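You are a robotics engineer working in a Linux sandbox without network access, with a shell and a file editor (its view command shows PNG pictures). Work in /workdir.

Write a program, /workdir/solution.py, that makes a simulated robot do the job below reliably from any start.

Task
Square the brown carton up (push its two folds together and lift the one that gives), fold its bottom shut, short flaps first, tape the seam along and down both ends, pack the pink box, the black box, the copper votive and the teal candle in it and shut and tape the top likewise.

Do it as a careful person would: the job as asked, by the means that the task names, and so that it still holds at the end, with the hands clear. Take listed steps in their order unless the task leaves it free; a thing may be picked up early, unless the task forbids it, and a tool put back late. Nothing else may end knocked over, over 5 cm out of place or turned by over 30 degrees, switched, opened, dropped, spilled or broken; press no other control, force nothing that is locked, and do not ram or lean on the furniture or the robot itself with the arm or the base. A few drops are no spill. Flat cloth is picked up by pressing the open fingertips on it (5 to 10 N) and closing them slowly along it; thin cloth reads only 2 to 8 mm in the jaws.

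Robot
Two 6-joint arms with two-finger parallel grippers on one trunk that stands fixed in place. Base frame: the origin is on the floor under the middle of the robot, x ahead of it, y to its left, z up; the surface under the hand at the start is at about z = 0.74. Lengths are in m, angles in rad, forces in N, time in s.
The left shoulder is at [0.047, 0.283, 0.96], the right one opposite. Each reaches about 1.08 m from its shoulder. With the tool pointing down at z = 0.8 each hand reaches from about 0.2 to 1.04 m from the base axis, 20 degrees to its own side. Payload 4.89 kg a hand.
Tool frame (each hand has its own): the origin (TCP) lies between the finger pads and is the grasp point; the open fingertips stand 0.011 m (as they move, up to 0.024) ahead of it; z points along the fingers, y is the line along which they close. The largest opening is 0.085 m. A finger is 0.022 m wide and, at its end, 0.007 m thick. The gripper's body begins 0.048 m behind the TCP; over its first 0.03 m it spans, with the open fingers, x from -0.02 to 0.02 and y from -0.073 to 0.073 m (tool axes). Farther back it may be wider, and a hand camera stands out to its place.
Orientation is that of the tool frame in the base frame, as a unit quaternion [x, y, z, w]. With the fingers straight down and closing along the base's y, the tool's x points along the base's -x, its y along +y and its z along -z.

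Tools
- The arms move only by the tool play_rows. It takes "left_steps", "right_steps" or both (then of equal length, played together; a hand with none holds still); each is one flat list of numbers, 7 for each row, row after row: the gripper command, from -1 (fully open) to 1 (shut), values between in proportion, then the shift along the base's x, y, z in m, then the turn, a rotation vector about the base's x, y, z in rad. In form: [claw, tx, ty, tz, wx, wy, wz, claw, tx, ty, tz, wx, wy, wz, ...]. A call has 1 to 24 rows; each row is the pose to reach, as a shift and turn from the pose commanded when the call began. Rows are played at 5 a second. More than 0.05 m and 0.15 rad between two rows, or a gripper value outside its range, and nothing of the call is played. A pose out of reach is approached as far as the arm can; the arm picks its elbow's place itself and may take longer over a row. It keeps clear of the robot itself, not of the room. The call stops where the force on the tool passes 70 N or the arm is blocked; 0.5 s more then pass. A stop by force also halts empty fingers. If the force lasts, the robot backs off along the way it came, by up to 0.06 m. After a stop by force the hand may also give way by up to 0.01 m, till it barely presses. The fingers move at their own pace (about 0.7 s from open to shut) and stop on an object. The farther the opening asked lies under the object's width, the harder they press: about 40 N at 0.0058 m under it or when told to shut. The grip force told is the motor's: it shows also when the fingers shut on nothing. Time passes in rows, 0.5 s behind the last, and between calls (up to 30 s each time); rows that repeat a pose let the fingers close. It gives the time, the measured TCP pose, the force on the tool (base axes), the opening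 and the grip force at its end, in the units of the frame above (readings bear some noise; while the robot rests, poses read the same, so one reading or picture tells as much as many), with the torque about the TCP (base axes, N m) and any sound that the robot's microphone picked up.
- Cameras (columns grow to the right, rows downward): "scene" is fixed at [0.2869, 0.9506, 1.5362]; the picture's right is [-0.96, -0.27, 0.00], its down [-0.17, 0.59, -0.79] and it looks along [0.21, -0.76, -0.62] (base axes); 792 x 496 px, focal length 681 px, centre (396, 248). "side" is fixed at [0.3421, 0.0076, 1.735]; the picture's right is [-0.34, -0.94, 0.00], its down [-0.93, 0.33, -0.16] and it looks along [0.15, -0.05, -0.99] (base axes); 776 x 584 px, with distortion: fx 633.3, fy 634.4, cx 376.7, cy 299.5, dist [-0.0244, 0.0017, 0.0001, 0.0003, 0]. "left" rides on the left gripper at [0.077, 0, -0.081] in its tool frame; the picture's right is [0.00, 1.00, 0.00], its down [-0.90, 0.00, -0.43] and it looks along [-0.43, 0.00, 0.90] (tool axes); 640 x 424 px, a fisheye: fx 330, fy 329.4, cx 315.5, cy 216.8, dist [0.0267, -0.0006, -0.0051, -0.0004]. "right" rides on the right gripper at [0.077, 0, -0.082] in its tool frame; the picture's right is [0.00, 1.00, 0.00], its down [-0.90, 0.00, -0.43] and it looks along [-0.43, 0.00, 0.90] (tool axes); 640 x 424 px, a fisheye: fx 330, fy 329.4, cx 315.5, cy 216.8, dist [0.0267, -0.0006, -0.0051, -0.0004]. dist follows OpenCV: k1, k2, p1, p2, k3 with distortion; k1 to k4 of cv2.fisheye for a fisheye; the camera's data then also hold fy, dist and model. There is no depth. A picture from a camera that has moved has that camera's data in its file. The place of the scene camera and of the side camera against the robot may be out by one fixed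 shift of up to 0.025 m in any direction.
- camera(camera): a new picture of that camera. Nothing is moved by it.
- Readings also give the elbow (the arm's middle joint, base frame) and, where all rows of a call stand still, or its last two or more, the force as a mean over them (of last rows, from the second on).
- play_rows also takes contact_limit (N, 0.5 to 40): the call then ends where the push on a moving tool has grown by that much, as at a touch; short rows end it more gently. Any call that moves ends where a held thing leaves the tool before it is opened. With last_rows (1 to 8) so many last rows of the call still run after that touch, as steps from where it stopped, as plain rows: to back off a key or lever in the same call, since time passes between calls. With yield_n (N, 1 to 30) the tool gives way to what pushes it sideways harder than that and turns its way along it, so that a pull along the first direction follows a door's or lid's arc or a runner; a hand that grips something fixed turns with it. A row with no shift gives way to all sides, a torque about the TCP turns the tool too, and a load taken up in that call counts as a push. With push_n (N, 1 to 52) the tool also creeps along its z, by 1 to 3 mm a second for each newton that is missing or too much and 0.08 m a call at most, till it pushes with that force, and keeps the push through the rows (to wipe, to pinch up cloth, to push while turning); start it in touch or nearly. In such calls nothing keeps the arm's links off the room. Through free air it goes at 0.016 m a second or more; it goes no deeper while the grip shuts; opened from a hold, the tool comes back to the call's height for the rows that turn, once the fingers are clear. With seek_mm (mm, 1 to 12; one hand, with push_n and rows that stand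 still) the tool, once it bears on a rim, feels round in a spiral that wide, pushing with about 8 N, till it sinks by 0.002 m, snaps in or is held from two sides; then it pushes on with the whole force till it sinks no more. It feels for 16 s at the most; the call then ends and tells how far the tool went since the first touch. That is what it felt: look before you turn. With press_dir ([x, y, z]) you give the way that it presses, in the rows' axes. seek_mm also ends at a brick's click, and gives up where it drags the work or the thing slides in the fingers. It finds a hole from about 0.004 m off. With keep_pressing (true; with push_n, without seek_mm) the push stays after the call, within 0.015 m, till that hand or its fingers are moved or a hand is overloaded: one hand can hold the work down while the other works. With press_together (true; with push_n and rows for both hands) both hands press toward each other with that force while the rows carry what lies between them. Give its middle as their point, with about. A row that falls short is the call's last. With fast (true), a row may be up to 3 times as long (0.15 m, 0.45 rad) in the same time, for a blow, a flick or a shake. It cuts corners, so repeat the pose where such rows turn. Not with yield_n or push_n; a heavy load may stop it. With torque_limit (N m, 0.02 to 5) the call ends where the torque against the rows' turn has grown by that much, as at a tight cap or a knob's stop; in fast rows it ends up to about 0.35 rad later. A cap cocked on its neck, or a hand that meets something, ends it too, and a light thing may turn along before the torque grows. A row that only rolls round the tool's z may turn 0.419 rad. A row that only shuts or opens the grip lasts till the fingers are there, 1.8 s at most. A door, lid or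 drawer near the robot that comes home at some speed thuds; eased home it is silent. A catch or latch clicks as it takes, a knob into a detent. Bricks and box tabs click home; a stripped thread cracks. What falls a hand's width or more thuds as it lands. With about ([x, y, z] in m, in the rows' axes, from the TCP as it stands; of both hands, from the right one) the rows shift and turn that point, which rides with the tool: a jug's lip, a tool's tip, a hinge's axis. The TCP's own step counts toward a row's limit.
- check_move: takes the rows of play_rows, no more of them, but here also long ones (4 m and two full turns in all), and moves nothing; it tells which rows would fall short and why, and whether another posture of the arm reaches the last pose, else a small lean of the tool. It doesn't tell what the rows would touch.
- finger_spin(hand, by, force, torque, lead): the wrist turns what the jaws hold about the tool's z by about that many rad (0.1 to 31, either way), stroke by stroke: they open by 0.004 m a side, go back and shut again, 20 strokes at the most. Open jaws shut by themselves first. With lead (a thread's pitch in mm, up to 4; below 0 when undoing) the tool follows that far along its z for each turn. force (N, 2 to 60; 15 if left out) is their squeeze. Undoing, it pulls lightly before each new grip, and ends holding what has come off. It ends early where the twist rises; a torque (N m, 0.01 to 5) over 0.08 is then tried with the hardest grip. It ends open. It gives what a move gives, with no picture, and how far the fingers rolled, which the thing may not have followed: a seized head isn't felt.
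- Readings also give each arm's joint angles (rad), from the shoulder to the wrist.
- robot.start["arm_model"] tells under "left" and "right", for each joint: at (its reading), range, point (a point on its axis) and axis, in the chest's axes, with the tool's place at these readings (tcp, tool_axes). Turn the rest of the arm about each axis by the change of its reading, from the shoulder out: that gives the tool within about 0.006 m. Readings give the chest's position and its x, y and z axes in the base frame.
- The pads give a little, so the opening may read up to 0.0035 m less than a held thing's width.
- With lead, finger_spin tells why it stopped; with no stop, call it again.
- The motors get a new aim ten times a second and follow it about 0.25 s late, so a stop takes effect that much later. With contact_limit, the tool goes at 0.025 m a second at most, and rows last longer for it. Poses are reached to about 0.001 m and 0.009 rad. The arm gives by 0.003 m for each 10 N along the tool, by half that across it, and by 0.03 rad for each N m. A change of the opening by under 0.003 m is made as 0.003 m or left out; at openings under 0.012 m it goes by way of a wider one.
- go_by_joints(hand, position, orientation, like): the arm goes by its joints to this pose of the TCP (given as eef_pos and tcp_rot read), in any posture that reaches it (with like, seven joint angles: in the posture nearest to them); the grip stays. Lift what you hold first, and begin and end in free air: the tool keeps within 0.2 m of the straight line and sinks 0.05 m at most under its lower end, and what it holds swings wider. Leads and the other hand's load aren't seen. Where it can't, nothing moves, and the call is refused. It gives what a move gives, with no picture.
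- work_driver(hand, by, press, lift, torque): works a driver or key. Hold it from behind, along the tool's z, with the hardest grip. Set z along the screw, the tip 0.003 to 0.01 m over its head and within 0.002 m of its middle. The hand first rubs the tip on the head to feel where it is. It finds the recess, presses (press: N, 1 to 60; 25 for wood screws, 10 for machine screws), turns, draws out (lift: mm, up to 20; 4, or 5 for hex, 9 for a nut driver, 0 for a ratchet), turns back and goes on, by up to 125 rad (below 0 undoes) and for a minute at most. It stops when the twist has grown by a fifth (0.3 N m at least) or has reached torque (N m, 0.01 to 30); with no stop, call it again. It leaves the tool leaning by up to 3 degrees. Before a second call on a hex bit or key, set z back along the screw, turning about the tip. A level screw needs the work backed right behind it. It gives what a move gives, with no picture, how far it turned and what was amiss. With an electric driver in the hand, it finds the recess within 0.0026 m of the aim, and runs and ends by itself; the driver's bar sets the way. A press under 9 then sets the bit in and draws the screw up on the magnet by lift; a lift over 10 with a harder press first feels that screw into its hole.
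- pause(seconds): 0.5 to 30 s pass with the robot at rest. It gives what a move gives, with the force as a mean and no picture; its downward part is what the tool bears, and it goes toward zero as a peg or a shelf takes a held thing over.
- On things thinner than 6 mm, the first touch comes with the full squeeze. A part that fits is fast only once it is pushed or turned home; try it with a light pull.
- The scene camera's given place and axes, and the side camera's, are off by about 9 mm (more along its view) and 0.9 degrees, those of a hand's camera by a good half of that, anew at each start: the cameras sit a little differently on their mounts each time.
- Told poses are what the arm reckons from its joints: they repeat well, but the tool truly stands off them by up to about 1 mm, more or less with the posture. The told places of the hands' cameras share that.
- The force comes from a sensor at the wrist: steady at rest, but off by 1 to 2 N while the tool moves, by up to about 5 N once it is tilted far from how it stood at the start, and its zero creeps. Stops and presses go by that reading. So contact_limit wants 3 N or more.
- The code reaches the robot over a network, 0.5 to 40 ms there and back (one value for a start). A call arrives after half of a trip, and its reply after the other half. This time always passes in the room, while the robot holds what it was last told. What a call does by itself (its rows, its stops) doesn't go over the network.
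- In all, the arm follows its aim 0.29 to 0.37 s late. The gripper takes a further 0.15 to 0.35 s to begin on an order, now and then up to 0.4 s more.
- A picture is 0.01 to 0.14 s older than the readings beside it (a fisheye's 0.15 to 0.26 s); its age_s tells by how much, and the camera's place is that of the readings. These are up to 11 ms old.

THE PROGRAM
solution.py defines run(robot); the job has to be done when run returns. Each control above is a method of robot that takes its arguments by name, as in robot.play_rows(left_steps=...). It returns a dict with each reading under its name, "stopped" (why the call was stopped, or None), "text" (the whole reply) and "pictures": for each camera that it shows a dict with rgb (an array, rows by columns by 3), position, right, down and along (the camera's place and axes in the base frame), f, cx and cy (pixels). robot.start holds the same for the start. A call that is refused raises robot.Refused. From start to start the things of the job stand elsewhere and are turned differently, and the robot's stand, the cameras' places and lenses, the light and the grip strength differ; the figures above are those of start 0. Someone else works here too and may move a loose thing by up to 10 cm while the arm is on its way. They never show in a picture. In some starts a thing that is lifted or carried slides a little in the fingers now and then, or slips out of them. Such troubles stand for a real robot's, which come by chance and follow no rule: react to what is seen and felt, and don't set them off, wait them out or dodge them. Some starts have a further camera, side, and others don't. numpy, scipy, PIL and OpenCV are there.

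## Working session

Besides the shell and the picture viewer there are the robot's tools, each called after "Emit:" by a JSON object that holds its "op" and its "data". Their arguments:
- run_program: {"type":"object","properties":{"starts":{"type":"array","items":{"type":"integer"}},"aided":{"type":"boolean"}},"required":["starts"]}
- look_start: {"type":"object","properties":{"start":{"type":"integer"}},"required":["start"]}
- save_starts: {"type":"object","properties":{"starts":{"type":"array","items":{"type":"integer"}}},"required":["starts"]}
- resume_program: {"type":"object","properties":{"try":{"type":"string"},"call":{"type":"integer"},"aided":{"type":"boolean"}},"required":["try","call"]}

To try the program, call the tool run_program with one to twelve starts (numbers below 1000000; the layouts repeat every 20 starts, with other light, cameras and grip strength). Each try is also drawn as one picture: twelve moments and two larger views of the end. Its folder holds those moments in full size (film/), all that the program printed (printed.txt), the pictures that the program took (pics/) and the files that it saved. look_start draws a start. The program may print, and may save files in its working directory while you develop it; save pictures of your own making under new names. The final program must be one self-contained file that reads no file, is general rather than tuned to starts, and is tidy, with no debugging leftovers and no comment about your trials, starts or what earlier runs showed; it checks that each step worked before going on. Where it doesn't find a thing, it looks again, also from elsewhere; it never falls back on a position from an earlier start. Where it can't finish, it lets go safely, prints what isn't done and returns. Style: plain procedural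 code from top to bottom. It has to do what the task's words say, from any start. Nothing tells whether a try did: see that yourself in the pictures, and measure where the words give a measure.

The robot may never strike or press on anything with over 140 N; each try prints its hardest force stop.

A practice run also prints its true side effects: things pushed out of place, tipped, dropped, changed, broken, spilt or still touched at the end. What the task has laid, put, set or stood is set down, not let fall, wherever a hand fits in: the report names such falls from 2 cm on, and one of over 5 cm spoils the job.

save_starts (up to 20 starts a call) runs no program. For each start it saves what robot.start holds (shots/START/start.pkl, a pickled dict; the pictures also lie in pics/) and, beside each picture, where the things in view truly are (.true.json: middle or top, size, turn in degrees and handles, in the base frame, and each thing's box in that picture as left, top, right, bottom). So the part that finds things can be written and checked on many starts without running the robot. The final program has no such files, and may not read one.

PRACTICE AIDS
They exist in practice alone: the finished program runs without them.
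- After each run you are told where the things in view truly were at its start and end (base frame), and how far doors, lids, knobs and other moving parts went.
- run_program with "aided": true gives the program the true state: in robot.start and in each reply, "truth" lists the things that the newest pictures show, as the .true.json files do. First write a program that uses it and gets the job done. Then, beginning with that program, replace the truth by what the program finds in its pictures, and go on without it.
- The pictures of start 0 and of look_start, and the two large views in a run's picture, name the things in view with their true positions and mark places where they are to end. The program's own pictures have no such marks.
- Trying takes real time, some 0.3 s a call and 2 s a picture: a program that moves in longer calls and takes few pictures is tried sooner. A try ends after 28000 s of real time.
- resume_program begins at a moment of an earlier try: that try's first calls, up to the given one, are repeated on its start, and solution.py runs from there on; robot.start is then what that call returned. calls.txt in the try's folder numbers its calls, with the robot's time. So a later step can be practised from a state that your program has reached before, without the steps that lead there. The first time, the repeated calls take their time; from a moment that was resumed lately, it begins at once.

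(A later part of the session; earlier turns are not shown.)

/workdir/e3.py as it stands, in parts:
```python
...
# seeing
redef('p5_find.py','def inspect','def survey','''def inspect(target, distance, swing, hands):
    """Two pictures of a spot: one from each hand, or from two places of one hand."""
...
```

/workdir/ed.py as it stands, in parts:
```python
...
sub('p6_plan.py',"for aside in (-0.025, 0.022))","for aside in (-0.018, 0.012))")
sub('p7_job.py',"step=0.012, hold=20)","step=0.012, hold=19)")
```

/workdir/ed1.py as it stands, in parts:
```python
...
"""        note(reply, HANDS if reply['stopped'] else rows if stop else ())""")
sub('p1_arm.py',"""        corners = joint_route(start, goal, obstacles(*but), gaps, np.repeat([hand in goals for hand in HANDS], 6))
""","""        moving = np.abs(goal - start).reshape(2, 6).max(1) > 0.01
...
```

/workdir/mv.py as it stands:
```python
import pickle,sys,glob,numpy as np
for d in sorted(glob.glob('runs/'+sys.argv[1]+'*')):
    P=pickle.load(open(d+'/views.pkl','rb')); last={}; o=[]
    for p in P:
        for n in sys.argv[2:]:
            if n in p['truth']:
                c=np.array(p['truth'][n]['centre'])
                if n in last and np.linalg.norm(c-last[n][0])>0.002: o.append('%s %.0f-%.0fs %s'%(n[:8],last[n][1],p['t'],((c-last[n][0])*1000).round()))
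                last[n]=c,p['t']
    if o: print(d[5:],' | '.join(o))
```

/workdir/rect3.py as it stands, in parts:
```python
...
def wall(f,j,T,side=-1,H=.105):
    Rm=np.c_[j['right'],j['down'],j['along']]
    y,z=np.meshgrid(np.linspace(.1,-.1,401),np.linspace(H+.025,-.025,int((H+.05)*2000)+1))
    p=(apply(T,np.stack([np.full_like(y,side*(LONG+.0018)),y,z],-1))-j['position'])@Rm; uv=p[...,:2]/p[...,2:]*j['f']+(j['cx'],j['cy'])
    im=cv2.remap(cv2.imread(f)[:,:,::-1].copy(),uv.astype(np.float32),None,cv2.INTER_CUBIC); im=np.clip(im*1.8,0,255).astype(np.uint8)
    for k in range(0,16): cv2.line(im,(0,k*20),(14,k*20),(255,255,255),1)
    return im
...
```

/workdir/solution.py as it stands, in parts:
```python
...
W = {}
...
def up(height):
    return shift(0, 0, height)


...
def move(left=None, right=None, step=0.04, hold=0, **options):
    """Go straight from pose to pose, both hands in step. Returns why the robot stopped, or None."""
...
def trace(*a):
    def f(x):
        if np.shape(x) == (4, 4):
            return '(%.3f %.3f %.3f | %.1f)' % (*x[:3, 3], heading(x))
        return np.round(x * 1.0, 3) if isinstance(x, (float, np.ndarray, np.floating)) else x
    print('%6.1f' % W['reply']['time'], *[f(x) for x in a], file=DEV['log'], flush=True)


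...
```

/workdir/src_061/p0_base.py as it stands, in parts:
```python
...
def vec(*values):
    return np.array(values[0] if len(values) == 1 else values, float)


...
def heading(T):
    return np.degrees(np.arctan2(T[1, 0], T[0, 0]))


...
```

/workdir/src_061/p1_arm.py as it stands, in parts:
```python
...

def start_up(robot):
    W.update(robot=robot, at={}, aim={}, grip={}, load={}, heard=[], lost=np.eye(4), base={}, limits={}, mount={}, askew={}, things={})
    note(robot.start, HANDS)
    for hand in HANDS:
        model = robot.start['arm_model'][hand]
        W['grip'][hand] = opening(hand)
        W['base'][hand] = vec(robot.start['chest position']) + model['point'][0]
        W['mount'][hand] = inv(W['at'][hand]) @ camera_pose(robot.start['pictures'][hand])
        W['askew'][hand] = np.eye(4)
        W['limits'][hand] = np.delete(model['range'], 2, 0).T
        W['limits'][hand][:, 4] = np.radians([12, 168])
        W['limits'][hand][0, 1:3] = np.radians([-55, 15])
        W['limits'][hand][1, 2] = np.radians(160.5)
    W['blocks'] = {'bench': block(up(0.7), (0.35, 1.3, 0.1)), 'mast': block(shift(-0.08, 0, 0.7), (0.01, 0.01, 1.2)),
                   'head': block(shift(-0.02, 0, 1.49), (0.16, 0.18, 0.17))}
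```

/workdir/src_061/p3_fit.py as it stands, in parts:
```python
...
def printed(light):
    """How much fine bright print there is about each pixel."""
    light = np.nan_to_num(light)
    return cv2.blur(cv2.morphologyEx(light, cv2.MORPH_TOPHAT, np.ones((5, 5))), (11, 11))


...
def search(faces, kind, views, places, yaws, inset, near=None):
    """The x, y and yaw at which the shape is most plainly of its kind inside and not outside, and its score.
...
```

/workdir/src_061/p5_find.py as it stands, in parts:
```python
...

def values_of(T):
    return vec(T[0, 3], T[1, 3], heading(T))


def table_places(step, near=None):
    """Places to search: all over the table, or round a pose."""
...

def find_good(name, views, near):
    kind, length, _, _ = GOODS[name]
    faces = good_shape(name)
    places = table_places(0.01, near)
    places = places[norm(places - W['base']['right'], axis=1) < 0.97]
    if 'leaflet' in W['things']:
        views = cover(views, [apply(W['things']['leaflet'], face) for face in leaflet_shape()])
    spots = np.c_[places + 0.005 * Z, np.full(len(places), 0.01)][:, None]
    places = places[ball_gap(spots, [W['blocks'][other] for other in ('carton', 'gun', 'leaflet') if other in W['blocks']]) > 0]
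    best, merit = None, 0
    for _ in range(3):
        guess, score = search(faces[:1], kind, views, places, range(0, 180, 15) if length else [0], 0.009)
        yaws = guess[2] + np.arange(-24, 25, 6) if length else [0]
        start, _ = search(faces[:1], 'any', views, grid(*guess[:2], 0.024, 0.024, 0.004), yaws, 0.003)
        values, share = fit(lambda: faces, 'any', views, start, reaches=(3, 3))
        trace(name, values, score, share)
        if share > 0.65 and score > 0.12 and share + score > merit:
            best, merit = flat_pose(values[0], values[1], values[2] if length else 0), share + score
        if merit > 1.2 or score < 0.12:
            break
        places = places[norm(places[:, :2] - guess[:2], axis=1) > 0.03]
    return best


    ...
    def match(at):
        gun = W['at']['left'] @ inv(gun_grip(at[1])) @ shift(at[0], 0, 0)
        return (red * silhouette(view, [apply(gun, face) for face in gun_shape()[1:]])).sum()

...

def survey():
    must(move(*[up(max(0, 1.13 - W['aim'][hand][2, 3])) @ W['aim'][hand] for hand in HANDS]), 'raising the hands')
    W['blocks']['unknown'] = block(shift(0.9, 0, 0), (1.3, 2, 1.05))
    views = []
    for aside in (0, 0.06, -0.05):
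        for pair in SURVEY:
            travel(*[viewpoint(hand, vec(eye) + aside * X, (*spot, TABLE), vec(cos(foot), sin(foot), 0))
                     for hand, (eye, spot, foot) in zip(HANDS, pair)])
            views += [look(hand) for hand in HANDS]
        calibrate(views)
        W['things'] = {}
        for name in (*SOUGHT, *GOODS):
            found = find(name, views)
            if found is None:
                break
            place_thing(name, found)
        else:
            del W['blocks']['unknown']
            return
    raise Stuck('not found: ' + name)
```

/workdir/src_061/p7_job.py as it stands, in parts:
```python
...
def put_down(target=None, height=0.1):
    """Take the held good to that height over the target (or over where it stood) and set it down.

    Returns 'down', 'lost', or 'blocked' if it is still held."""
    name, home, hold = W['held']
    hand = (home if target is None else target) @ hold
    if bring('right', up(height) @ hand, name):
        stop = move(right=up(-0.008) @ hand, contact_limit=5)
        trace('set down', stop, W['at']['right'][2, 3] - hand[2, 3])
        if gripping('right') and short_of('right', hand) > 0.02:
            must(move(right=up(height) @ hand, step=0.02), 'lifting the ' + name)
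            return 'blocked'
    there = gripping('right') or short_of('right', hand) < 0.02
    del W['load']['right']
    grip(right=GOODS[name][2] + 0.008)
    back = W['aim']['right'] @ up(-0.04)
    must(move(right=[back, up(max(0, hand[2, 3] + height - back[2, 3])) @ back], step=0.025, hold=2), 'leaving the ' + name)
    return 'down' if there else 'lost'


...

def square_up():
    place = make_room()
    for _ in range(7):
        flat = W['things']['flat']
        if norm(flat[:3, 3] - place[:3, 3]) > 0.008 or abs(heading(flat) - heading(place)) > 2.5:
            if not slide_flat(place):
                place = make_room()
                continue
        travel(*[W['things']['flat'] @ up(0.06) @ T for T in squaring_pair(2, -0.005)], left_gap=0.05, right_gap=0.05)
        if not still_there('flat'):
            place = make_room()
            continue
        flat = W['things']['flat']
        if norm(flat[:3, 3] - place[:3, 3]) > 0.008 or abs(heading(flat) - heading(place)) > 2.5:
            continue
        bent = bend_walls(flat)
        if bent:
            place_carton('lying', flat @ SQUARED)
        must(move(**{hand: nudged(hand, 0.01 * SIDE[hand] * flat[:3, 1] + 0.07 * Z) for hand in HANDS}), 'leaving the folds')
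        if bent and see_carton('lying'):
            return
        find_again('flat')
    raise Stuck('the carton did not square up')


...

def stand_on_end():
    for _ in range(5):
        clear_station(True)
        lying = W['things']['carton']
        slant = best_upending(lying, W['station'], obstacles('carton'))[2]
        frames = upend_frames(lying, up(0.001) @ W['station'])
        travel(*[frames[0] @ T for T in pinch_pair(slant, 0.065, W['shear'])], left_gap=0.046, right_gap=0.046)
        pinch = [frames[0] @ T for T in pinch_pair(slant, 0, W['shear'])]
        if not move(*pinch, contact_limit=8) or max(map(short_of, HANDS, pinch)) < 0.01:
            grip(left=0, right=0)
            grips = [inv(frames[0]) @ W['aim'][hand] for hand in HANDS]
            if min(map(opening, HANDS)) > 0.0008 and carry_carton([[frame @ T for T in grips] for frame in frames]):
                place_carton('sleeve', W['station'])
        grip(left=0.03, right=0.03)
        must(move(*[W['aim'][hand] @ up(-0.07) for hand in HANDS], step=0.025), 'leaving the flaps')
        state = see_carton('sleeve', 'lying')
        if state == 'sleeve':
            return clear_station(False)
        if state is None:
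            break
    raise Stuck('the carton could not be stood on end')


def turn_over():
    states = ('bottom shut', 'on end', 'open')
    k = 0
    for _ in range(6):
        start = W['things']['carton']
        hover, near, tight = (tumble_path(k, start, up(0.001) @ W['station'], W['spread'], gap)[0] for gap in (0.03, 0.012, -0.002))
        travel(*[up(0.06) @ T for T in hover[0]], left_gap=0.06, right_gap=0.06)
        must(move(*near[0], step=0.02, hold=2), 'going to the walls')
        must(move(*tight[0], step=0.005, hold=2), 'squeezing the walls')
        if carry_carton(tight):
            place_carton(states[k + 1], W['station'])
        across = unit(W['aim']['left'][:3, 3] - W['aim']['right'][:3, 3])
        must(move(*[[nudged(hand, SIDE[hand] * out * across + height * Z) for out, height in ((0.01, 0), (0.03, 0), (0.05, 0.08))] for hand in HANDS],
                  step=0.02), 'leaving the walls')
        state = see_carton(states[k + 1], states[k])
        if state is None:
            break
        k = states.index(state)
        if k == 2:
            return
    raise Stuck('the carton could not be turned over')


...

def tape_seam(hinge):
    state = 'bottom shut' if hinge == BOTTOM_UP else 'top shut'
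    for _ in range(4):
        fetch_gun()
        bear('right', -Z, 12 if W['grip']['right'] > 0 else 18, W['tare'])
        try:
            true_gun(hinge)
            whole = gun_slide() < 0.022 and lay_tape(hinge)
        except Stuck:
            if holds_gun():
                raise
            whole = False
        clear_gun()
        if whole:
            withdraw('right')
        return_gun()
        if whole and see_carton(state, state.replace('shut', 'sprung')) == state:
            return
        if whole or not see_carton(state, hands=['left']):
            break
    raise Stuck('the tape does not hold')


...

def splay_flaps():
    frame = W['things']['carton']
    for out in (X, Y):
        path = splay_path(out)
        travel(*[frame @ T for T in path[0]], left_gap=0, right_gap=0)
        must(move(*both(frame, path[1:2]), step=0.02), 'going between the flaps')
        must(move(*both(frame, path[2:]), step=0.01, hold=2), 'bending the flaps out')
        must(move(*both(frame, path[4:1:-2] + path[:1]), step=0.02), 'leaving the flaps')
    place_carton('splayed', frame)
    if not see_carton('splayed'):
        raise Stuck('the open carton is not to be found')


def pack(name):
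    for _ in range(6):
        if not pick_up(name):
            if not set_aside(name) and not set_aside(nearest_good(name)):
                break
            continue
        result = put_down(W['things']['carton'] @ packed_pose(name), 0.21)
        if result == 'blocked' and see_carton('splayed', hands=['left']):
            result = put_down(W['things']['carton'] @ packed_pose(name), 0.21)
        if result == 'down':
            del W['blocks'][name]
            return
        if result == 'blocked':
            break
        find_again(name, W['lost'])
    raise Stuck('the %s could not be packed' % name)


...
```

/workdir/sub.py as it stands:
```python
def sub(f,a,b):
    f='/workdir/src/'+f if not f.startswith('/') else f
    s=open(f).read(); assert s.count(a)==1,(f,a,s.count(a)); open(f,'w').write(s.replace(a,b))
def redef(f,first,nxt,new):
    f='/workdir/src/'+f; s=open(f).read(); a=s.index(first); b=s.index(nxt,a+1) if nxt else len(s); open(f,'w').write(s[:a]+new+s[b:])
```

```bash
cd /workdir && python3 - <<'E'
from sub import *
sub('p7_job.py','''        stop = move(right=up(-0.008) @ hand, contact_limit=5)
        trace('set down', stop, W['at']['right'][2, 3] - hand[2, 3])
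''','''        move(right=up(-0.008) @ hand, contact_limit=5)
        trace('set down', W['at']['right'][2, 3] - hand[2, 3])
''')
E
./mk final; python3 -m pyflakes solution.py 2>&1 | head; awk 'length>135{print FILENAME": "FNR": "length}' src/p*.py | wc -l; python3 - <<'E'
import ast,re
s=open('/workdir/solution.py').read(); t=ast.parse(s)
names=[n.name for n in t.body if isinstance(n,ast.FunctionDef)]
for n in t.body:
    if isinstance(n,ast.Assign):
        for x in ast.walk(n.targets[0]):
            if isinstance(x,ast.Name): names.append(x.id)
print('unused',[n for n in names if len(re.findall(r'\b%s\b'%n,s))<2])
print('nodoc',[n.name for n in t.body if isinstance(n,ast.FunctionDef) and not ast.get_docstring(n) and n.end_lineno-n.lineno>5])
for f in t.body:
    if isinstance(f,ast.FunctionDef):
        st={x.id for x in ast.walk(f) if isinstance(x,ast.Name) and isinstance(x.ctx,ast.Store)}|{a.arg for a in f.args.args}
        ld={x.id for x in ast.walk(f) if isinstance(x,ast.Name) and isinstance(x.ctx,ast.Load)}
        if st-ld-{'_'}: print(f.name,st-ld)
E
cat ev; cat lg
```

```text
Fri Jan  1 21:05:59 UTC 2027
python3.13: No module named pyflakes
19
unused ['values_of']
nodoc ['start_up', 'find_good', 'survey', 'square_up', 'stand_on_end', 'turn_over', 'tape_seam', 'splay_flaps', 'pack', 'run']
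#!/bin/bash
# ev RUN: unusual events per start
for d in runs/$1*; do python3 - $d <<'P'
import sys,re
d=sys.argv[1]; o=[]; step=0; cnt={}
for l in open(d+'/log.txt'):
    m=re.match(r' *([\d.]+) (.*)',l)
    if not m: continue
    t,r=m.groups(); t=t.split('.')[0]
    if r.startswith('====='): step=int(r.split()[1]); continue
    if r.startswith('near, top'): cnt[step]=cnt.get(step,0)+1
    if 'tape heard' in r and 'False' in r: o.append('%s s%d %s'%(t,step,r))
    if re.match('drag|centre|Traceback',r): o.append('%s s%d %s'%(t,step,r[:30]))
    if r.startswith('slide') and float(r.split()[1])>.03: o.append('%s %s'%(t,r))
    if r.startswith('set down') and not (-0.006<float(r.split()[-1])<0.003): o.append('%s s%d set down %s'%(t,step,r.split()[-1]))
    for k,n in (('held thing left','LEFT'),('out of reach','REACH'),('thud','THUD'),('blocked','BLOCK'),('70 N','FORCE'),('passed','FORCE')):
        if k in r and r.startswith('   .') and not (step==1 and n=='LEFT' and ' o50 ' in r+' '): o.append('%s s%d %s'%(t,step,n))
print(d.split('start')[1],cnt,'; '.join(o)[:400])
P
done
#!/usr/bin/env python3
"""lg RUN [FIRST [LAST]] [-q]: compact log"""
import sys,glob,re
a=[x for x in sys.argv[1:] if x[0]!='-']; q='-q' in sys.argv
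d=sorted(glob.glob('/workdir/runs/'+a[0]))[-1]; lo=int(a[1]) if len(a)>1 else 0; hi=int(a[2]) if len(a)>2 else (lo if len(a)>1 else 99)
k=-1; out=[]; last={}; lt=None
for l in open(d+'/log.txt'):
    l=l.rstrip()
    m=re.search(r'===== (\d+)',l)
    if m: k=int(m[1])
    if not lo<=k<=hi or l.startswith(('    ~','  File "/nix')) or l.strip().startswith(('~','^')): continue
    l=re.sub(r'; the commanded pose.*| \(the readings.*','',l).replace('the force on the tool changed by as much as was asked','TOUCH').replace('stopped in row','@').replace(', ',',')
    l=re.sub(r'stops so far[^|]*\|?','',l); l=re.sub(r' +',' ',l)
    if ' . l[' in l:
        if q and '@' not in l and 'heard' not in l: continue
        for h in 'lr':
            m=re.search(h+r'\[([^]]*)\] F\[([^]]*)\] o(\d+)(g\d+)?',l); p=list(map(float,(m[1]+','+m[2]+','+m[3]).split(',')))
            if h in last and max(abs(x-y) for x,y in zip(p,last[h]))<1.6: l=l.replace(m[0],'')
            else: last[h]=p; l=l.replace(m[0],'%s[%s] F%s o%s'%(h,m[1],','.join('%d'%round(x) for x in p[3:6]),m[3]+(m[4] or '')))
        out.append(re.sub(r' +',' ',l.replace(' . ',' '))[:200])
    elif ' pic ' in l:
        t=l.split('TRUE')[1] if 'TRUE' in l else ''
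        t=re.sub(r' (bw|rw)=\d+| \w[tb]f=0(?= |$)','',t)
        if 'scene' in l:
            if t!=lt and out: out[-1]+=' >>'+t
        elif t!=lt or not q: out.append(' '.join(l.split()[:4])+(t if t!=lt else ''))
        lt=t
    elif 'gun off' in l: out[-1]+=' G'+re.sub(r'.*gun off|twist |lean |\[[^]]*\]$','',l)
    else: out.append(l[:200])
print('\n'.join(out))
```

```bash
cd /workdir && grep -l values_of *.py | head; python3 - <<'E'
from sub import *
sub('p5_find.py','''def values_of(T):
    return vec(T[0, 3], T[1, 3], heading(T))


''','')
sub('p1_arm.py','def start_up(robot):\n','def start_up(robot):\n    """Note how the robot is built and how it stands."""\n')
sub('p5_find.py','def find_good(name, views, near):\n','def find_good(name, views, near):\n    """A good is sought by its colour, and then fitted by its edges."""\n')
sub('p5_find.py','def survey():\n','def survey():\n    """Look over the table with both hands\' cameras, again from elsewhere if need be, and find everything."""\n')
sub('p7_job.py','def square_up():\n','def square_up():\n    """Make room, bring the flat carton to its place, and open it to a sleeve that lies on a long wall."""\n')
sub('p7_job.py','def stand_on_end():\n','def stand_on_end():\n    """Take the sleeve by its short bottom flaps and stand it at the station, bottom up."""\n')
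sub('p7_job.py','def turn_over():\n','def turn_over():\n    """Squeeze the carton between both hands and turn it upright, in two quarter turns."""\n')
sub('p7_job.py','def tape_seam(hinge):\n','def tape_seam(hinge):\n    """The left hand tapes while the right one holds the flaps down; afterwards they must stay shut by themselves."""\n')
sub('p7_job.py','def splay_flaps():\n','def splay_flaps():\n    """Bend the top flaps outward, so that the hand has room to go in."""\n')
sub('p7_job.py','def pack(name):\n','def pack(name):\n    """Set a good down on the carton\'s floor, which is felt at the right depth."""\n')
s=open('/workdir/src/p7_job.py').read().rstrip('\n')+'\n\n\n'; open('/workdir/src/p7_job.py','w').write(s)
s=open('/workdir/src/p9_run.py').read().lstrip('\n'); open('/workdir/src/p9_run.py','w').write(s)
E
awk 'length>130{print FILENAME":"FNR": "$0}' src/p*.py
```

```text
rg.py
solution.py
t11.py
src/p1_arm.py:60:     body = [(0, 0, -0.085, 0.034), (0, 0, -0.12, 0.04), (-0.032, 0, -0.105, 0.027), (0.075, 0, -0.097, 0.027), (0.045, 0, -0.108, 0.024)]
src/p1_arm.py:186:     W.update(robot=robot, at={}, aim={}, grip={}, load={}, heard=[], lost=np.eye(4), base={}, limits={}, mount={}, askew={}, things={})
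src/p3_fit.py:95:     xs, ys = (middle + step * np.arange(-round(half / step), round(half / step) + 1) for middle, half in ((x, half_x), (y, half_y)))
src/p3_fit.py:109:         picks = [np.flatnonzero(rim(view, placed, apply(near, points), ways @ near[:3, :3].T, outs @ near[:3, :3].T)[2]) for view in views]
src/p3_fit.py:116:                 inner, outer = (sample(tone(view, kind), project(view, origins + (points + s * inset * outs)[pick] @ axes)) for s in (-1, 1))
src/p3_fit.py:186:     return (prism(rectangle(-0.1315, 0.1315, -0.182, 0.022, 0.012), 0.009) + prism(rectangle(-0.1315, 0.1315, 0, 0.182, 0.0035), 0.0035)
src/p3_fit.py:199:         faces.append(vec([crease + s * (width + 0.001) * along - z * Z for s, z in ((-1, 0), (1, 0), (1, top), (-1, top))]) @ skew)
src/p4_moves.py:81:     return [shift(0.046, -0.018, 0) @ touching(*on_flap(-X, hinge, bend, 0.061), lean(7, -Y), Y, WIDE) for bend in (15, 30, 45, 60, 75, 94)]
src/p4_moves.py:93:     path = [shift(0.06, 0.0335, 0) @ touching(*on_flap(-Y, hinge, bend, 0.0485), lean(20, X), -X, 0.06) for bend in range(0, 91, 15)]
src/p5_find.py:68: STATES = {'lying': (LYING, BOTTOM_UP, 0, 3), 'sleeve': (np.eye(4), BOTTOM_UP, 0, 8), 'bottom shut': (np.eye(4), BOTTOM_UP, 90, 0.5),
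src/p5_find.py:70:           'top shut': (np.eye(4), UPRIGHT, 90, 0.5), 'bottom sprung': (np.eye(4), BOTTOM_UP, 45, 2), 'top sprung': (np.eye(4), UPRIGHT, 45, 2)}
src/p5_find.py:145:     """Look for a thing that may not be where it was: round these spots or its last place, then from farther off and everywhere."""
src/p6_plan.py:27:     balls = np.concatenate([bulk] + [carried(T, hand_balls(gaps[hand])).reshape(-1, 4) for poses, gaps, _ in legs for hand, T in poses.items()])
src/p6_plan.py:51:     second = [taping_pose(hinge, *at) for at in ((-0.04, 0.012, -5), (0.09, 0.012, -52), (0.125, -0.056, -52), (0.125, -0.056, -35), (0.155, -0.05, -35))]
src/p6_plan.py:65:     return splays + [leg(right=[up(h) @ packed_pose(name) @ good_grip(name) for h in (0, 0.2)], gaps=(0, 0.055)) for name in GOODS]
src/p6_plan.py:92:     pairs = [[frames[0] @ T for T in pinch_pair(slant, 0.065)]] + [[frame @ T for T in pinch_pair(slant)] for frame in frames[:2] + frames[3::2] + frames[-1:]]
src/p6_plan.py:102:     return max(((*upend_room(lying, station, slant, blocks), slant) for slant in (45, 50, 56, 64)), key=lambda found: min(found[0], 0.02))
src/p6_plan.py:112:     frames = vec([pose(place) @ turn(Z, heading(flat) + spin) for place in grid(*flat[:2, 3], 0.16, 0.14, 0.02) for spin in range(-32, 33, 8)])
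src/p6_plan.py:134:         free, balls = min((best_upending(frame @ SQUARED @ shift(0, aside, 0), station, fixed)[:2] for aside in (-0.018, 0.012)), key=lambda found: found[0])
src/p6_plan.py:169:     return least_room(frames, [leg([hand, hand @ up(-0.06), up(0.05) @ hand @ up(-0.06), up(0.17) @ hand], gaps=(0.06, 0))], obstacles('gun'))
src/p6_plan.py:187:         hands = vec([tip(apply(gun, HUB), lean(tilt, way), turn(Z, spin)[:3, 0]) for tilt in (10, 25) for spin in range(0, 360, 30)])
src/p6_plan.py:204:     ends = carried(frames, vec([(side * max(length - width, 0) / 2, 0, 0.01, width * (0.65 if length else 0.5)) for side in (1, -1)]))
src/p6_plan.py:210:     work = np.concatenate([W['work']] + [carried(np.matmul(*choose_grasp(other, True, ['carton', name])[:2]), hand_balls(GOODS[other][2] + 0.014))
src/p6_plan.py:218:     return frames[np.argmax(np.where(least > 0.002, least - 0.01 * norm(frames[:, :3, 3] - W['things'][name][:3, 3], axis=1), -1))]
src/p7_job.py:170:     must(move(*[[blend(flat, place, share) @ T for share in np.linspace(0.2, 1, 5)] for T in pressing], step=0.008, hold=1), 'sliding the carton')
src/p7_job.py:229:     """Both hands take the carton along a path of pairs, or back to its first if they are stopped. Returns whether they got there."""
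src/p7_job.py:270:         hover, near, tight = (tumble_path(k, start, up(0.001) @ W['station'], W['spread'], gap)[0] for gap in (0.03, 0.012, -0.002))
src/p7_job.py:277:         must(move(*[[nudged(hand, SIDE[hand] * out * across + height * Z) for out, height in ((0.01, 0), (0.03, 0), (0.05, 0.08))] for hand in HANDS],
src/p7_job.py:301:     must(move(right=[up(0.02) @ W['aim']['right'], up(0.02) @ straddle[0], straddle[0]], step=0.02, hold=2), 'opening over the near flap')
src/p7_job.py:448:     roll((near, 0.004, 15, twist), (near, 0.012, 14, 1), (near + 0.003, 0.02, 10), (near + 0.011, 0.027, 4), (near + 0.023, 0.027, 0))
src/p7_job.py:455:     for x, pitch, sink in ((-0.07, -3, 0), (-0.04, -5, 0), (0.02, -5, 0), (0.06, -20, 0.001), (0.075, -35, 0.0025), (0.09, -50, 0.0025)):
src/p7_job.py:487:     must(move(left=[nudged('left', 0.03 * out + 0.01 * Z), nudged('left', 0.045 * out + 0.085 * Z)], step=0.015), 'leaving the tape')
src/p9_run.py:22:     chores += [lambda: move(right=nudged('right', 0.08 * Z), contact_limit=15), lambda: move(left=nudged('left', 0.08 * Z), contact_limit=15)]
```

```bash
cd /workdir && cat sl.py | head -40; for d in runs/0[3-6]*; do python3 - $d <<'P'
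import sys,re,os
d=sys.argv[1]
if not os.path.exists(d+'/log.txt'): sys.exit()
step=0; L=open(d+'/log.txt').read().split('\n'); what=''
res=open(d+'/printed.txt').read().strip().split('\n')[-1][:70]
for i,l in enumerate(L):
    m=re.match(r' *([\d.]+) (.*)',l)
    if not m: continue
    t,r=m.groups()
    if r.startswith('====='): step=int(r.split()[1]); continue
    if r.startswith('grasp'): what=r[6:12]
    if r.startswith('gun slant'): what='gun'
    if 'thud' in r and step in (1,2,4,7,9):
        h='l' if what=='gun' else 'r'
        print(d[5:],t,'s',step,what,re.search(h+r'\[[^]]*\]',r)[0],'LEFT' if 'held thing left' in r else '', '|',res)
P
done 2>&1 | tail -50
```

```text
import re,glob,sys,os
n=0;picks=0;guns=0
for d in sorted(glob.glob('runs/0[3-9]*')):
    if not os.path.exists(d+'/log.txt') or '052' in d or '054' in d: continue
    name=None; prev=None; o=[]; n+=1
    for l in open(d+'/log.txt'):
        m=re.match(r' *[\d.]+ grasp (\w+)',l)
        if m: name=m.group(1); picks+=1
        if 'gun slant' in l: guns+=1
        m=re.match(r' *([\d.]+) +\. l\[(.*?)\] F\[.*?\] o(\d+)(g\d+)? r\[(.*?)\] F\[.*?\] o(\d+)(g\d+)?(.*)',l)
        if not m: continue
        if prev and 'held thing left' in l:
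            if '(left' in l and prev.group(3)=='22' and not m.group(4): o.append('gun@%s z%s%s'%(m.group(1),m.group(2).split(',')[2],' thud'*('thud' in l)))
            if '(right' in l and 43<=int(prev.group(6))<=50 and prev.group(7) and int(prev.group(2).split(',')[2])>1150 and not m.group(7): o.append('%s@%s z%s%s'%(name,m.group(1),m.group(5).split(',')[2],' thud'*('thud' in l)))
        prev=m
    if o: print(d[5:],' | '.join(o))
print(n,picks,guns)
038_start9 130.0 s 1 black  r[415, -111, 908] LEFT | FAILED 7 pack the goods Stuck('on the way: out of reach') t=547
047_start104 392.6 s 7 black  r[554, -168, 1111] LEFT | FAILED 9 tape its top Stuck('the tape does not hold') t=906
047_start109 891.0 s 9 gun l[722, 275, 988] LEFT | done 9 t=1087
049_start102 215.7 s 4 gun l[420, 342, 1000] LEFT | done 9 t=908
052_start120 86.2 s 1 teal c r[573, -225, 1059]  | done 1 t=224
052_start120 114.5 s 1 copper r[532, -99, 1048]  | done 1 t=224
052_start120 152.1 s 1 black  r[656, -200, 1029]  | done 1 t=224
052_start120 210.8 s 1 pink b r[456, -229, 1038]  | done 1 t=224
052_start121 43.5 s 1 teal c r[458, -76, 1058]  | done 1 t=143
052_start121 72.2 s 1 copper r[750, 34, 1049]  | done 1 t=143
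052_start121 99.0 s 1 black  r[691, -82, 1028]  | done 1 t=143
052_start121 131.8 s 1 pink b r[557, -62, 1035]  | done 1 t=143
052_start125 44.2 s 1 teal c r[432, -138, 1060]  | done 1 t=146
052_start125 72.7 s 1 copper r[517, -85, 1053]  | done 1 t=146
052_start125 101.4 s 1 black  r[488, 4, 1035]  | done 1 t=146
052_start125 133.6 s 1 pink b r[620, -31, 1034]  | done 1 t=146
052_start127 64.5 s 1 teal c r[624, -117, 1056]  | done 1 t=173
052_start127 92.2 s 1 copper r[413, -61, 1050]  | done 1 t=173
052_start127 130.8 s 1 black  r[509, -156, 1027]  | done 1 t=173
052_start127 160.4 s 1 pink b r[698, -101, 1035]  | done 1 t=173
054_start122 244.0 s 4 gun l[427, 308, 1028]  | FAILED 4 tape its bottom Stuck('the gun is not to be found') t=312
054_start123 329.0 s 4 gun l[528, 167, 1070]  | FAILED 4 tape its bottom Stuck('the gun is not to be found') t=388
054_start128 201.7 s 4 gun l[395, 266, 1042]  | done 4 t=389
Traceback (most recent call last):
  File "<stdin>", line 15, in <module>
TypeError: 'NoneType' object is not subscriptable
054_start130 283.7 s 4 gun l[369, 233, 1063]  | done 4 t=482
Traceback (most recent call last):
  File "<stdin>", line 15, in <module>
TypeError: 'NoneType' object is not subscriptable
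055_start131 118.9 s 1 black  r[499, -149, 915] LEFT | done 9 t=1099
055_start131 823.6 s 7 copper r[702, -118, 917]  | done 9 t=1099
060_start139 275.2 s 4 gun l[375, 203, 1087] LEFT | done 9 t=862
061_start205 608.6 s 7 black  r[649, -51, 1195] LEFT | done 9 t=911
061_start211 570.6 s 7 black  r[612, 256, 891] LEFT | done 9 t=884
```

```bash
cd /workdir && python3 sl.py; ./lg 061_start205 7 7 -q | cut -c1-170 | head -40; python3 mv.py 061_start205 'carton leaflet' 'black box' 'pink box'
```

```text
041_start103 copper@62.3 z 881 | black@106.0 z 890 | pink@504.3 z 862
045_start102 gun@299.2 z 819
047_start104 black@392.6 z 1111 thud | teal@479.8 z 883
047_start109 teal@128.6 z 887 | black@671.2 z 855 | gun@891.0 z 988 thud
049_start102 gun@215.7 z 1000 thud
049_start103 pink@499.7 z 889
053_start119 pink@492.6 z 895 | gun@707.3 z 956
055_start119 pink@491.6 z 890
055_start131 black@118.9 z 915 thud
056_start119 gun@720.5 z 934
056_start143 black@548.5 z 876
056_start150 teal@769.2 z 917
057_start131 black@116.6 z 890
060_start139 gun@275.2 z 1087 thud
061_start205 black@608.6 z 1195 thud
061_start211 black@570.6 z 891 thud
102 464 187
 558.6 ===== 7 pack the goods
 558.6 grasp pink box (0.660 -0.140 0.740 | -90.0) [0.001 0. 0.039] 0.02
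563.4 pic 48 right [0.525,0.114,0.792] 8.0 90 bbf=90 btf=-22 fbf=90 lbf=89 ltf=-22 lw=87 rbf=89 rtf=-18
 563.4 pink box [ 0.66 -0.14 90.309] 0.751 0.976
 584.8 l[500,550,1220] F0,-1,0 o0 r[572,66,786] F0,-1,-2 o48g6 @ 6 (right hand): TOUCH
 584.8 set down @ 6 (right hand): TOUCH
 589.5 grasp black box (0.765 -0.110 0.740 | 90.0) [0.002 0. 0.031] 0.015
596.9 pic 49 right [0.525,0.114,0.792] 8.0 90 bbf=90 btf=-22 fbf=90 ftf=-17 lbf=89 rbf=89 rtf=-18
 596.9 black box [ 0.767 -0.11 89.771] 0.565 0.817
 608.6 r[649,-51,1195] F1,-1,-1 o42 heard: thud | @ 8 (right hand): the held thing left the tool
617.4 pic 50 right [0.525,0.114,0.792] 8.0 90 bbf=90 btf=-22 ftf=-17 lbf=89 ltf=-22 lw=87 rbf=89 rtf=-18
 619.9 black box [ 0.752 -0.078 100.916] 0.478 0.965
 619.9 grasp black box (0.752 -0.078 0.740 | 100.9) [0.002 0. 0.031] 0.014
627.5 pic 52 right [0.525,0.114,0.792] 8.0 90 bbf=90 btf=-22 fbf=90 ftf=-17 lbf=89 rbf=89 rtf=-18
 627.5 black box [ 0.647 -0.013 27.008] 0.4 0.375
 627.5 black box [ 0.754 -0.076 101.084] 0.334 0.855
 627.5 black box [ 0.859 -0.084 163.541] 0.323 0.229
 650.7 r[510,-1,777] F0,-1,-1 o45g8 @ 6 (right hand): TOUCH
 650.7 set down @ 6 (right hand): TOUCH
 655.6 grasp copper votive (0.495 -0.170 0.740 | -150.0) [0.004 0. 0.057] 0.017
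662.4 pic 53 right [0.525,0.114,0.792] 8.0 90 bbf=90 btf=-22 fbf=90 lbf=89 ltf=-22 lw=87 rbf=89 rtf=-18
 662.4 copper votive [ 0.494 -0.167 -18.309] 0.903 0.723
 687.1 r[584,-5,804] F1,0,1 o49g18 @ 6 (right hand): TOUCH
 687.1 set down @ 6 (right hand): TOUCH
 691.8 grasp teal candle (0.410 -0.193 0.740 | -165.0) [0.004 0. 0.063] 0.04
696.8 pic 54 right [0.525,0.114,0.792] 8.0 90 bbf=90 btf=-22 fbf=90 ftf=-17 lbf=89 ltf=-22 lw=87 rbf=89 rtf=-18
 696.8 teal candle [ 0.408 -0.194 2.427] 0.879 0.686
 719.4 r[496,70,810] F0,-1,0 o48g19 @ 6 (right hand): TOUCH
 719.4 set down @ 6 (right hand): TOUCH
727.4 pic 55 left [0.525,0.114,0.792] 8.0 90 bbf=90 btf=-22 fbf=90 ftf=-17 lbf=89 ltf=-22 lw=87 rtf=-18
 727.4 splayed [ 0.541 0.033 8.728 -1.905 -13.382 -16.632 -22.716 -22.241] 0.436 0.811
061_start205 pink box 40-64s [ 49. -55.   0.] | black bo 94-123s [301. -60.   0.] | pink box 563-597s [-88. 208.   7.] | black bo 597-617s [-13.  34.   0.] | black bo 628-662s [-243.   73.    7.] | pink box 727-777s [0. 2. 0.] | carton l 628-911s [15. -2.  0.]
```

```bash
cd /workdir && ./lg 061_start218 4 4 | cut -c1-150 | head -120 | tail -105
```

```text
199.8 pic 19 left
 204.1 l[262,-50,1110] F-1,2,-5 o22g32 
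 206.1 l[274,-47,1054] F-1,2,-4 o22g32 
 207.3 l[277,-46,1054] F-1,2,-4 o22g32 
 208.5 l[281,-45,1054] F-1,2,-5 o22g32 
 209.7 l[284,-45,1054] F-1,2,-4 o22g32 
 210.9 l[287,-44,1054] F-3,1,-4 o22g32 
 212.1 l[286,-44,1054] F-6,1,-4 o22g32 r[547,11,945] F2,1,12 o61g3
 213.3 
 214.5 r[547,11,945] F4,1,11 o61g3 heard: rip
 214.5 wall -0.12 5.5 6.551
 216.3 l[285,-45,1073] F-7,1,-6 o23g33 heard: rip
 219.5 l[310,-39,1130] F-1,2,-6 o22g32 heard: rip
 222.5 l[358,-29,1143] F-1,2,-5 o22g32 
 222.5 tape heard 1 0 True
 223.9 l[358,-29,1136] F-1,2,-1 o22g32 
 225.1 l[357,-29,1135] F-2,2,4 o22g31 
 227.2 l[393,-21,1137] F-2,1,3 o22g32 heard: rip
 229.2 l[429,-14,1138] F-2,1,5 o22g32 heard: rip
 229.2 tape heard 2 0 True
 230.6 r[568,-98,980] F2,0,0 o66
 233.0 r[475,-84,971] F4,-1,6 o0
 235.0 r[475,-83,944] F1,-2,25 o0
 237.6 l[488,-1,1138] F-2,1,3 o22g32 heard: rip
 241.0 l[577,18,1134] F-2,1,4 o22g32 heard: rip,rip
 243.8 l[640,31,1115] F-2,1,2 o22g32 heard: rip
 245.0 l[640,31,1115] F-1,1,5 o22g32 
 247.8 l[695,42,1083] F-2,1,4 o22g32 heard: rip
 250.4 l[741,52,1082] F-1,1,-5 o22g32 heard: rip
 250.4 tape heard 6 0 True
 251.6 l[741,52,1073] F-1,1,-4 o22g32 
 252.8 l[738,51,1073] F-1,1,-5 o22g31 
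 254.0 l[735,51,1073] F0,1,-5 o22g32 
 255.2 l[733,50,1072] F-1,1,-4 o22g32 
 256.4 l[731,50,1073] F2,1,-5 o22g32 
 257.6 l[732,51,1073] F3,2,-4 o22g32 heard: rip
 258.8 
 260.0 l[733,51,1075] F5,2,1 o23g32 heard: rip
 260.0 wall 0.125 5.5 6.732
 260.0 tape heard 2 0 True
 262.8 l[731,50,1019] F-2,1,-4 o22g32 r[474,-83,944] F-2,-4,24 o0
 262.8 near,top,beyond,far -0.12 0.01 0.136 0.125
 265.0 l[709,45,1034] F-1,1,-5 o22g32 
 266.6 l[698,44,1046] F2,1,-5 o22g32 heard: snap
 267.8 l[698,43,1046] F-1,1,-5 o22g32  G [ 5. -1. 1.] 1.7 -0.7 
267.8 pic 20 left [0.441,0.077,0.871] -159.0 90 bbf=90 btf=-5 fbf=90 lbf=89 lw=87 rbf=89
 270.2 l[742,52,1130] F-1,1,-5 o22g32 
 274.2 l[580,169,1296] F0,2,-4 o22g32 
 277.8 l[495,398,940] F1,1,-4 o22g33  G [ 9. -1. -11.] -14.1 -0.1 
277.8 pic 21 left
 277.8 slide 0.016
 281.2 l[495,398,795] F0,2,-1 o22g32 
 283.3 l[494,397,769] F0,2,-1 o22g32 r[474,-84,944] F4,-1,7 o0 @ 1 (left hand): TOUCH
 285.3 l[495,398,768] F0,2,0 o60 
 286.7 l[478,401,865] F0,2,0 o60 r[474,-84,944] F3,-1,7 o0
 289.9 l[421,108,1128] F0,1,0 o60 
289.9 pic 22 left [0.442,0.077,0.871] -159.0 90 bbf=90 btf=-1 fbf=90 lbf=89 lw=87 rbf=89
 292.4 l[516,120,1128] F0,0,0 o60 
292.4 pic 23 left
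 292.4 bottom shut [ 0.468 0. 21.485 3.636 90. 89.98 90. 90.013] 0.535 0.707
 292.4 gun slant 25 [0.033]
 296.5 l[470,403,874] F1,2,0 o60 
296.5 pic 24 left
 296.5 gun [ 0.552 0.405 -11.886] 0.847 0.766
 297.9 l[478,403,810] F1,2,0 o60 
 300.2 l[498,399,769] F0,2,0 o60 
 302.4 l[497,399,769] F0,2,0 o22g10 
 303.9 l[497,400,787] F0,2,-4 o22g10 
 305.7 
 308.1 l[497,399,939] F0,1,-4 o22g33 
 309.3 r[475,-84,944] F3,0,11 o0
 310.5 r[475,-84,944] F2,-1,16 o0
 311.7 r[475,-84,944] F1,-1,22 o0
 312.9 r[475,-84,944] F2,-3,24 o0
 316.4 l[440,246,1001] F0,2,-5 o22g33 r[475,-84,944] F2,-1,23 o0
 319.6 l[396,170,1087] F0,2,-6 o22g32 
 322.2 l[421,103,1088] F-1,4,-5 o22g32 r[475,-84,944] F2,-3,24 o0
 323.5 l[412,126,1148] F-1,2,-5 o22g32  G [ 5. -0. -2.] -1.1 -0.5 
323.5 pic 25 left [0.442,0.076,0.871] -159.0 90 bbf=90 fbf=90 lbf=89 lw=87 rbf=89 G [ 5. -1. -1.] -0.3 -0.2 
323.5 pic 26 left
 327.6 l[257,-83,1110] F0,2,-4 o22g32 r[475,-84,944] F2,-1,24 o0
 329.6 l[268,-78,1053] F-1,3,-4 o22g32 
 330.8 l[271,-77,1054] F-1,2,-4 o22g32 
 332.0 l[275,-76,1054] F-1,2,-5 o22g32 
 333.2 l[277,-75,1053] F-2,2,-5 o22g32 
 334.4 l[279,-74,1054] F-3,1,-5 o22g32 
 335.6 l[278,-75,1053] F-5,1,-4 o22g32 
 336.8 
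 338.0 l[277,-75,1054] F-7,0,-4 o23g33 r[476,-84,944] F5,0,24 o0
 338.0 wall -0.121 5.5 6.815
 339.8 l[277,-75,1072] F-7,0,-5 o23g33 heard: rip
 343.0 l[302,-65,1129] F-1,2,-5 o22g32 heard: rip
 346.0 l[346,-48,1143] F-1,2,-5 o22g32 
 346.0 tape heard 1 0 True
 347.4 l[346,-48,1135] F-1,2,-2 o22g32 
 348.6 l[346,-47,1135] F-1,2,4 o22g32 
 350.6 l[382,-33,1137] F-2,2,2 o22g31 heard: rip
 352.6 l[416,-20,1137] F-2,1,4 o22g32 heard: rip
 355.2 l[472,2,1138] F-2,2,5 o22g32 heard: rip
 358.6 l[557,36,1134] F-2,1,4 o22g32 heard: rip,rip
 361.4 l[616,59,1116] F-2,1,3 o22g32 heard: rip
 364.3 l[670,80,1084] F-2,2,2 o22g33 heard: rip
 366.9 l[711,96,1083] F-1,1,-5 o22g32 heard: rip
 366.9 tape heard 8 0 True
 368.1 l[711,96,1074] F-1,1,-4 o22g32 
```

```bash
cd /workdir && ls runs | tail -2 && diff -rq src src_061; ./lg 061_start218 3 4 -q | grep -v heard: | cut -c1-150 | head -30
```

```text
061_start216
061_start218
Files src/p1_arm.py and src_061/p1_arm.py differ
Files src/p5_find.py and src_061/p5_find.py differ
Files src/p6_plan.py and src_061/p6_plan.py differ
Files src/p7_job.py and src_061/p7_job.py differ
Files src/p9_run.py and src_061/p9_run.py differ
 123.1 ===== 3 fold its bottom shut
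171.5 pic 15 left [0.468,0.081,0.872] -168.0 90 bbf=90 fbf=90 ftf=3 lbf=89 lw=87 rbf=89
 174.0 bottom shut [ 0.484 -0.002 11.973 1.475 90. 90. 90. 90. ] 0.489 0.881
 174.0 ===== 4 tape its bottom
 174.0 gun slant 25 [0.033]
 178.1 gun [ 0.55 0.404 -12.44 ] 0.877 0.819 G [ 3. -1. 0.] 1.7 -0.3 
199.8 pic 18 left [0.468,0.081,0.871] -168.0 90 bbf=90 fbf=90 ftf=2 lbf=89 lw=87 rbf=89 G [ 3. -1. 0.] 1.7 -0.3 
 214.5 wall -0.12 5.5 6.551
 222.5 tape heard 1 0 True
 229.2 tape heard 2 0 True
 250.4 tape heard 6 0 True
 260.0 wall 0.125 5.5 6.732
 260.0 tape heard 2 0 True
 262.8 near,top,beyond,far -0.12 0.01 0.136 0.125
267.8 pic 20 left [0.441,0.077,0.871] -159.0 90 bbf=90 btf=-5 fbf=90 lbf=89 lw=87 rbf=89 G [ 9. -1. -11.] -14.1 -0.1 
 277.8 slide 0.016
 283.3 l[494,397,769] F0,2,-1 o22g32 r[474,-84,944] F4,-1,7 o0 @ 1 (left hand): TOUCH
289.9 pic 22 left [0.442,0.077,0.871] -159.0 90 bbf=90 btf=-1 fbf=90 lbf=89 lw=87 rbf=89
 292.4 bottom shut [ 0.468 0. 21.485 3.636 90. 89.98 90. 90.013] 0.535 0.707
 292.4 gun slant 25 [0.033]
 296.5 gun [ 0.552 0.405 -11.886] 0.847 0.766 G [ 5. -0. -2.] -1.1 -0.5 
323.5 pic 25 left [0.442,0.076,0.871] -159.0 90 bbf=90 fbf=90 lbf=89 lw=87 rbf=89 G [ 5. -1. -1.] -0.3 -0.2 
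 338.0 wall -0.121 5.5 6.815
 346.0 tape heard 1 0 True
 366.9 tape heard 8 0 True
 375.3 wall 0.125 5.5 6.891
 375.3 tape heard 2 0 True
 378.1 near,top,beyond,far -0.121 0.011 0.134 0.125
382.9 pic 27 left [0.431,0.074,0.871] -156.0 90 bbf=90 fbf=89 lbf=89 lw=87 rbf=89 G [ 7. -0. -3.] -3.6 -0.4 
394.5 pic 28 left [0.432,0.069,0.871] -156.0 90 bbf=90 btf=1 fbf=89 lbf=89 lw=87 rbf=89
```

```bash
cd /workdir && cat > t_turn.py <<'E'
import glob,re,sys,os
import numpy as np
for d in sorted(sum((glob.glob('runs/%s*'%a) for a in sys.argv[1:]),[])):
    if not os.path.exists(d+'/log.txt'): continue
    o=[];step=0;last=None;start=None
    for l in open(d+'/log.txt'):
        m=re.search(r'===== (\d+)',l)
        if m: step=int(m[1])
        m=re.search(r'TRUE \[(.*?)\] (\S+)',l)
        if m:
            last=np.r_[np.array(m[1].split(','),float)[:2],float(m[2])]
            if start is not None and armed:
                e=last-start; o.append('s%d %d,%d,%.0f°'%(step,e[0]*1000,e[1]*1000,(e[2]+180)%360-180)); start=None
        if 'gun slant' in l: start=last; armed=False
        if 'near, top' in l: armed=True
    print(d[5:],' | '.join(o))
E
python3 t_turn.py 055 056 057 058 059 060 061
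```

```text
055_start108 s4 1,0,0° | s4 1,0,0° | s9 0,0,0°
055_start114 s4 0,-1,0° | s9 0,0,0°
055_start115 
055_start116 
055_start119 s4 -2,-1,2° | s9 1,1,0°
055_start129 s4 -12,-3,4° | s9 0,0,0°
055_start131 s4 0,0,0° | s4 1,0,0° | s9 0,0,0°
055_start132 s4 1,1,0° | s9 1,0,0°
055_start133 s4 1,-1,0° | s9 1,0,0°
055_start140 s4 0,0,0° | s9 0,0,0°
056_start115 s4 -1,-1,0° | s9 -1,0,0°
056_start116 
056_start119 s4 -4,-1,1° | s9 2,0,0°
056_start131 s4 1,-1,1°
056_start141 s4 -2,0,1° | s9 1,1,0°
056_start142 s4 1,0,0° | s9 1,0,0°
056_start143 s4 0,-1,0° | s9 0,0,0°
056_start144 
056_start146 s4 1,0,0° | s9 0,1,0°
056_start150 s4 0,-1,0° | s9 0,0,0°
057_start114 
057_start115 
057_start116 
057_start131 
057_start141 
057_start144 
058_start114 
058_start116 
058_start141 
058_start144 
059_start116 
059_start144 
060_start139 s4 -7,-8,3° | s9 1,1,-1°
061_start200 s4 -1,0,0° | s9 0,0,0°
061_start203 s4 -1,0,0° | s9 0,0,0°
061_start205 s4 0,-1,0° | s9 0,0,0°
061_start207 s4 -1,-1,1° | s9 1,1,0°
061_start208 s4 0,0,0° | s9 1,1,0°
061_start209 s4 0,-1,0° | s9 1,1,0°
061_start211 s4 0,0,0° | s9 1,1,0°
061_start213 s4 -1,-1,0° | s9 0,0,0°
061_start216 s4 2,-2,-1° | s9 0,0,0°
061_start218 s4 -27,-4,9° | s4 -11,-3,3° | s9 1,1,0°
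```

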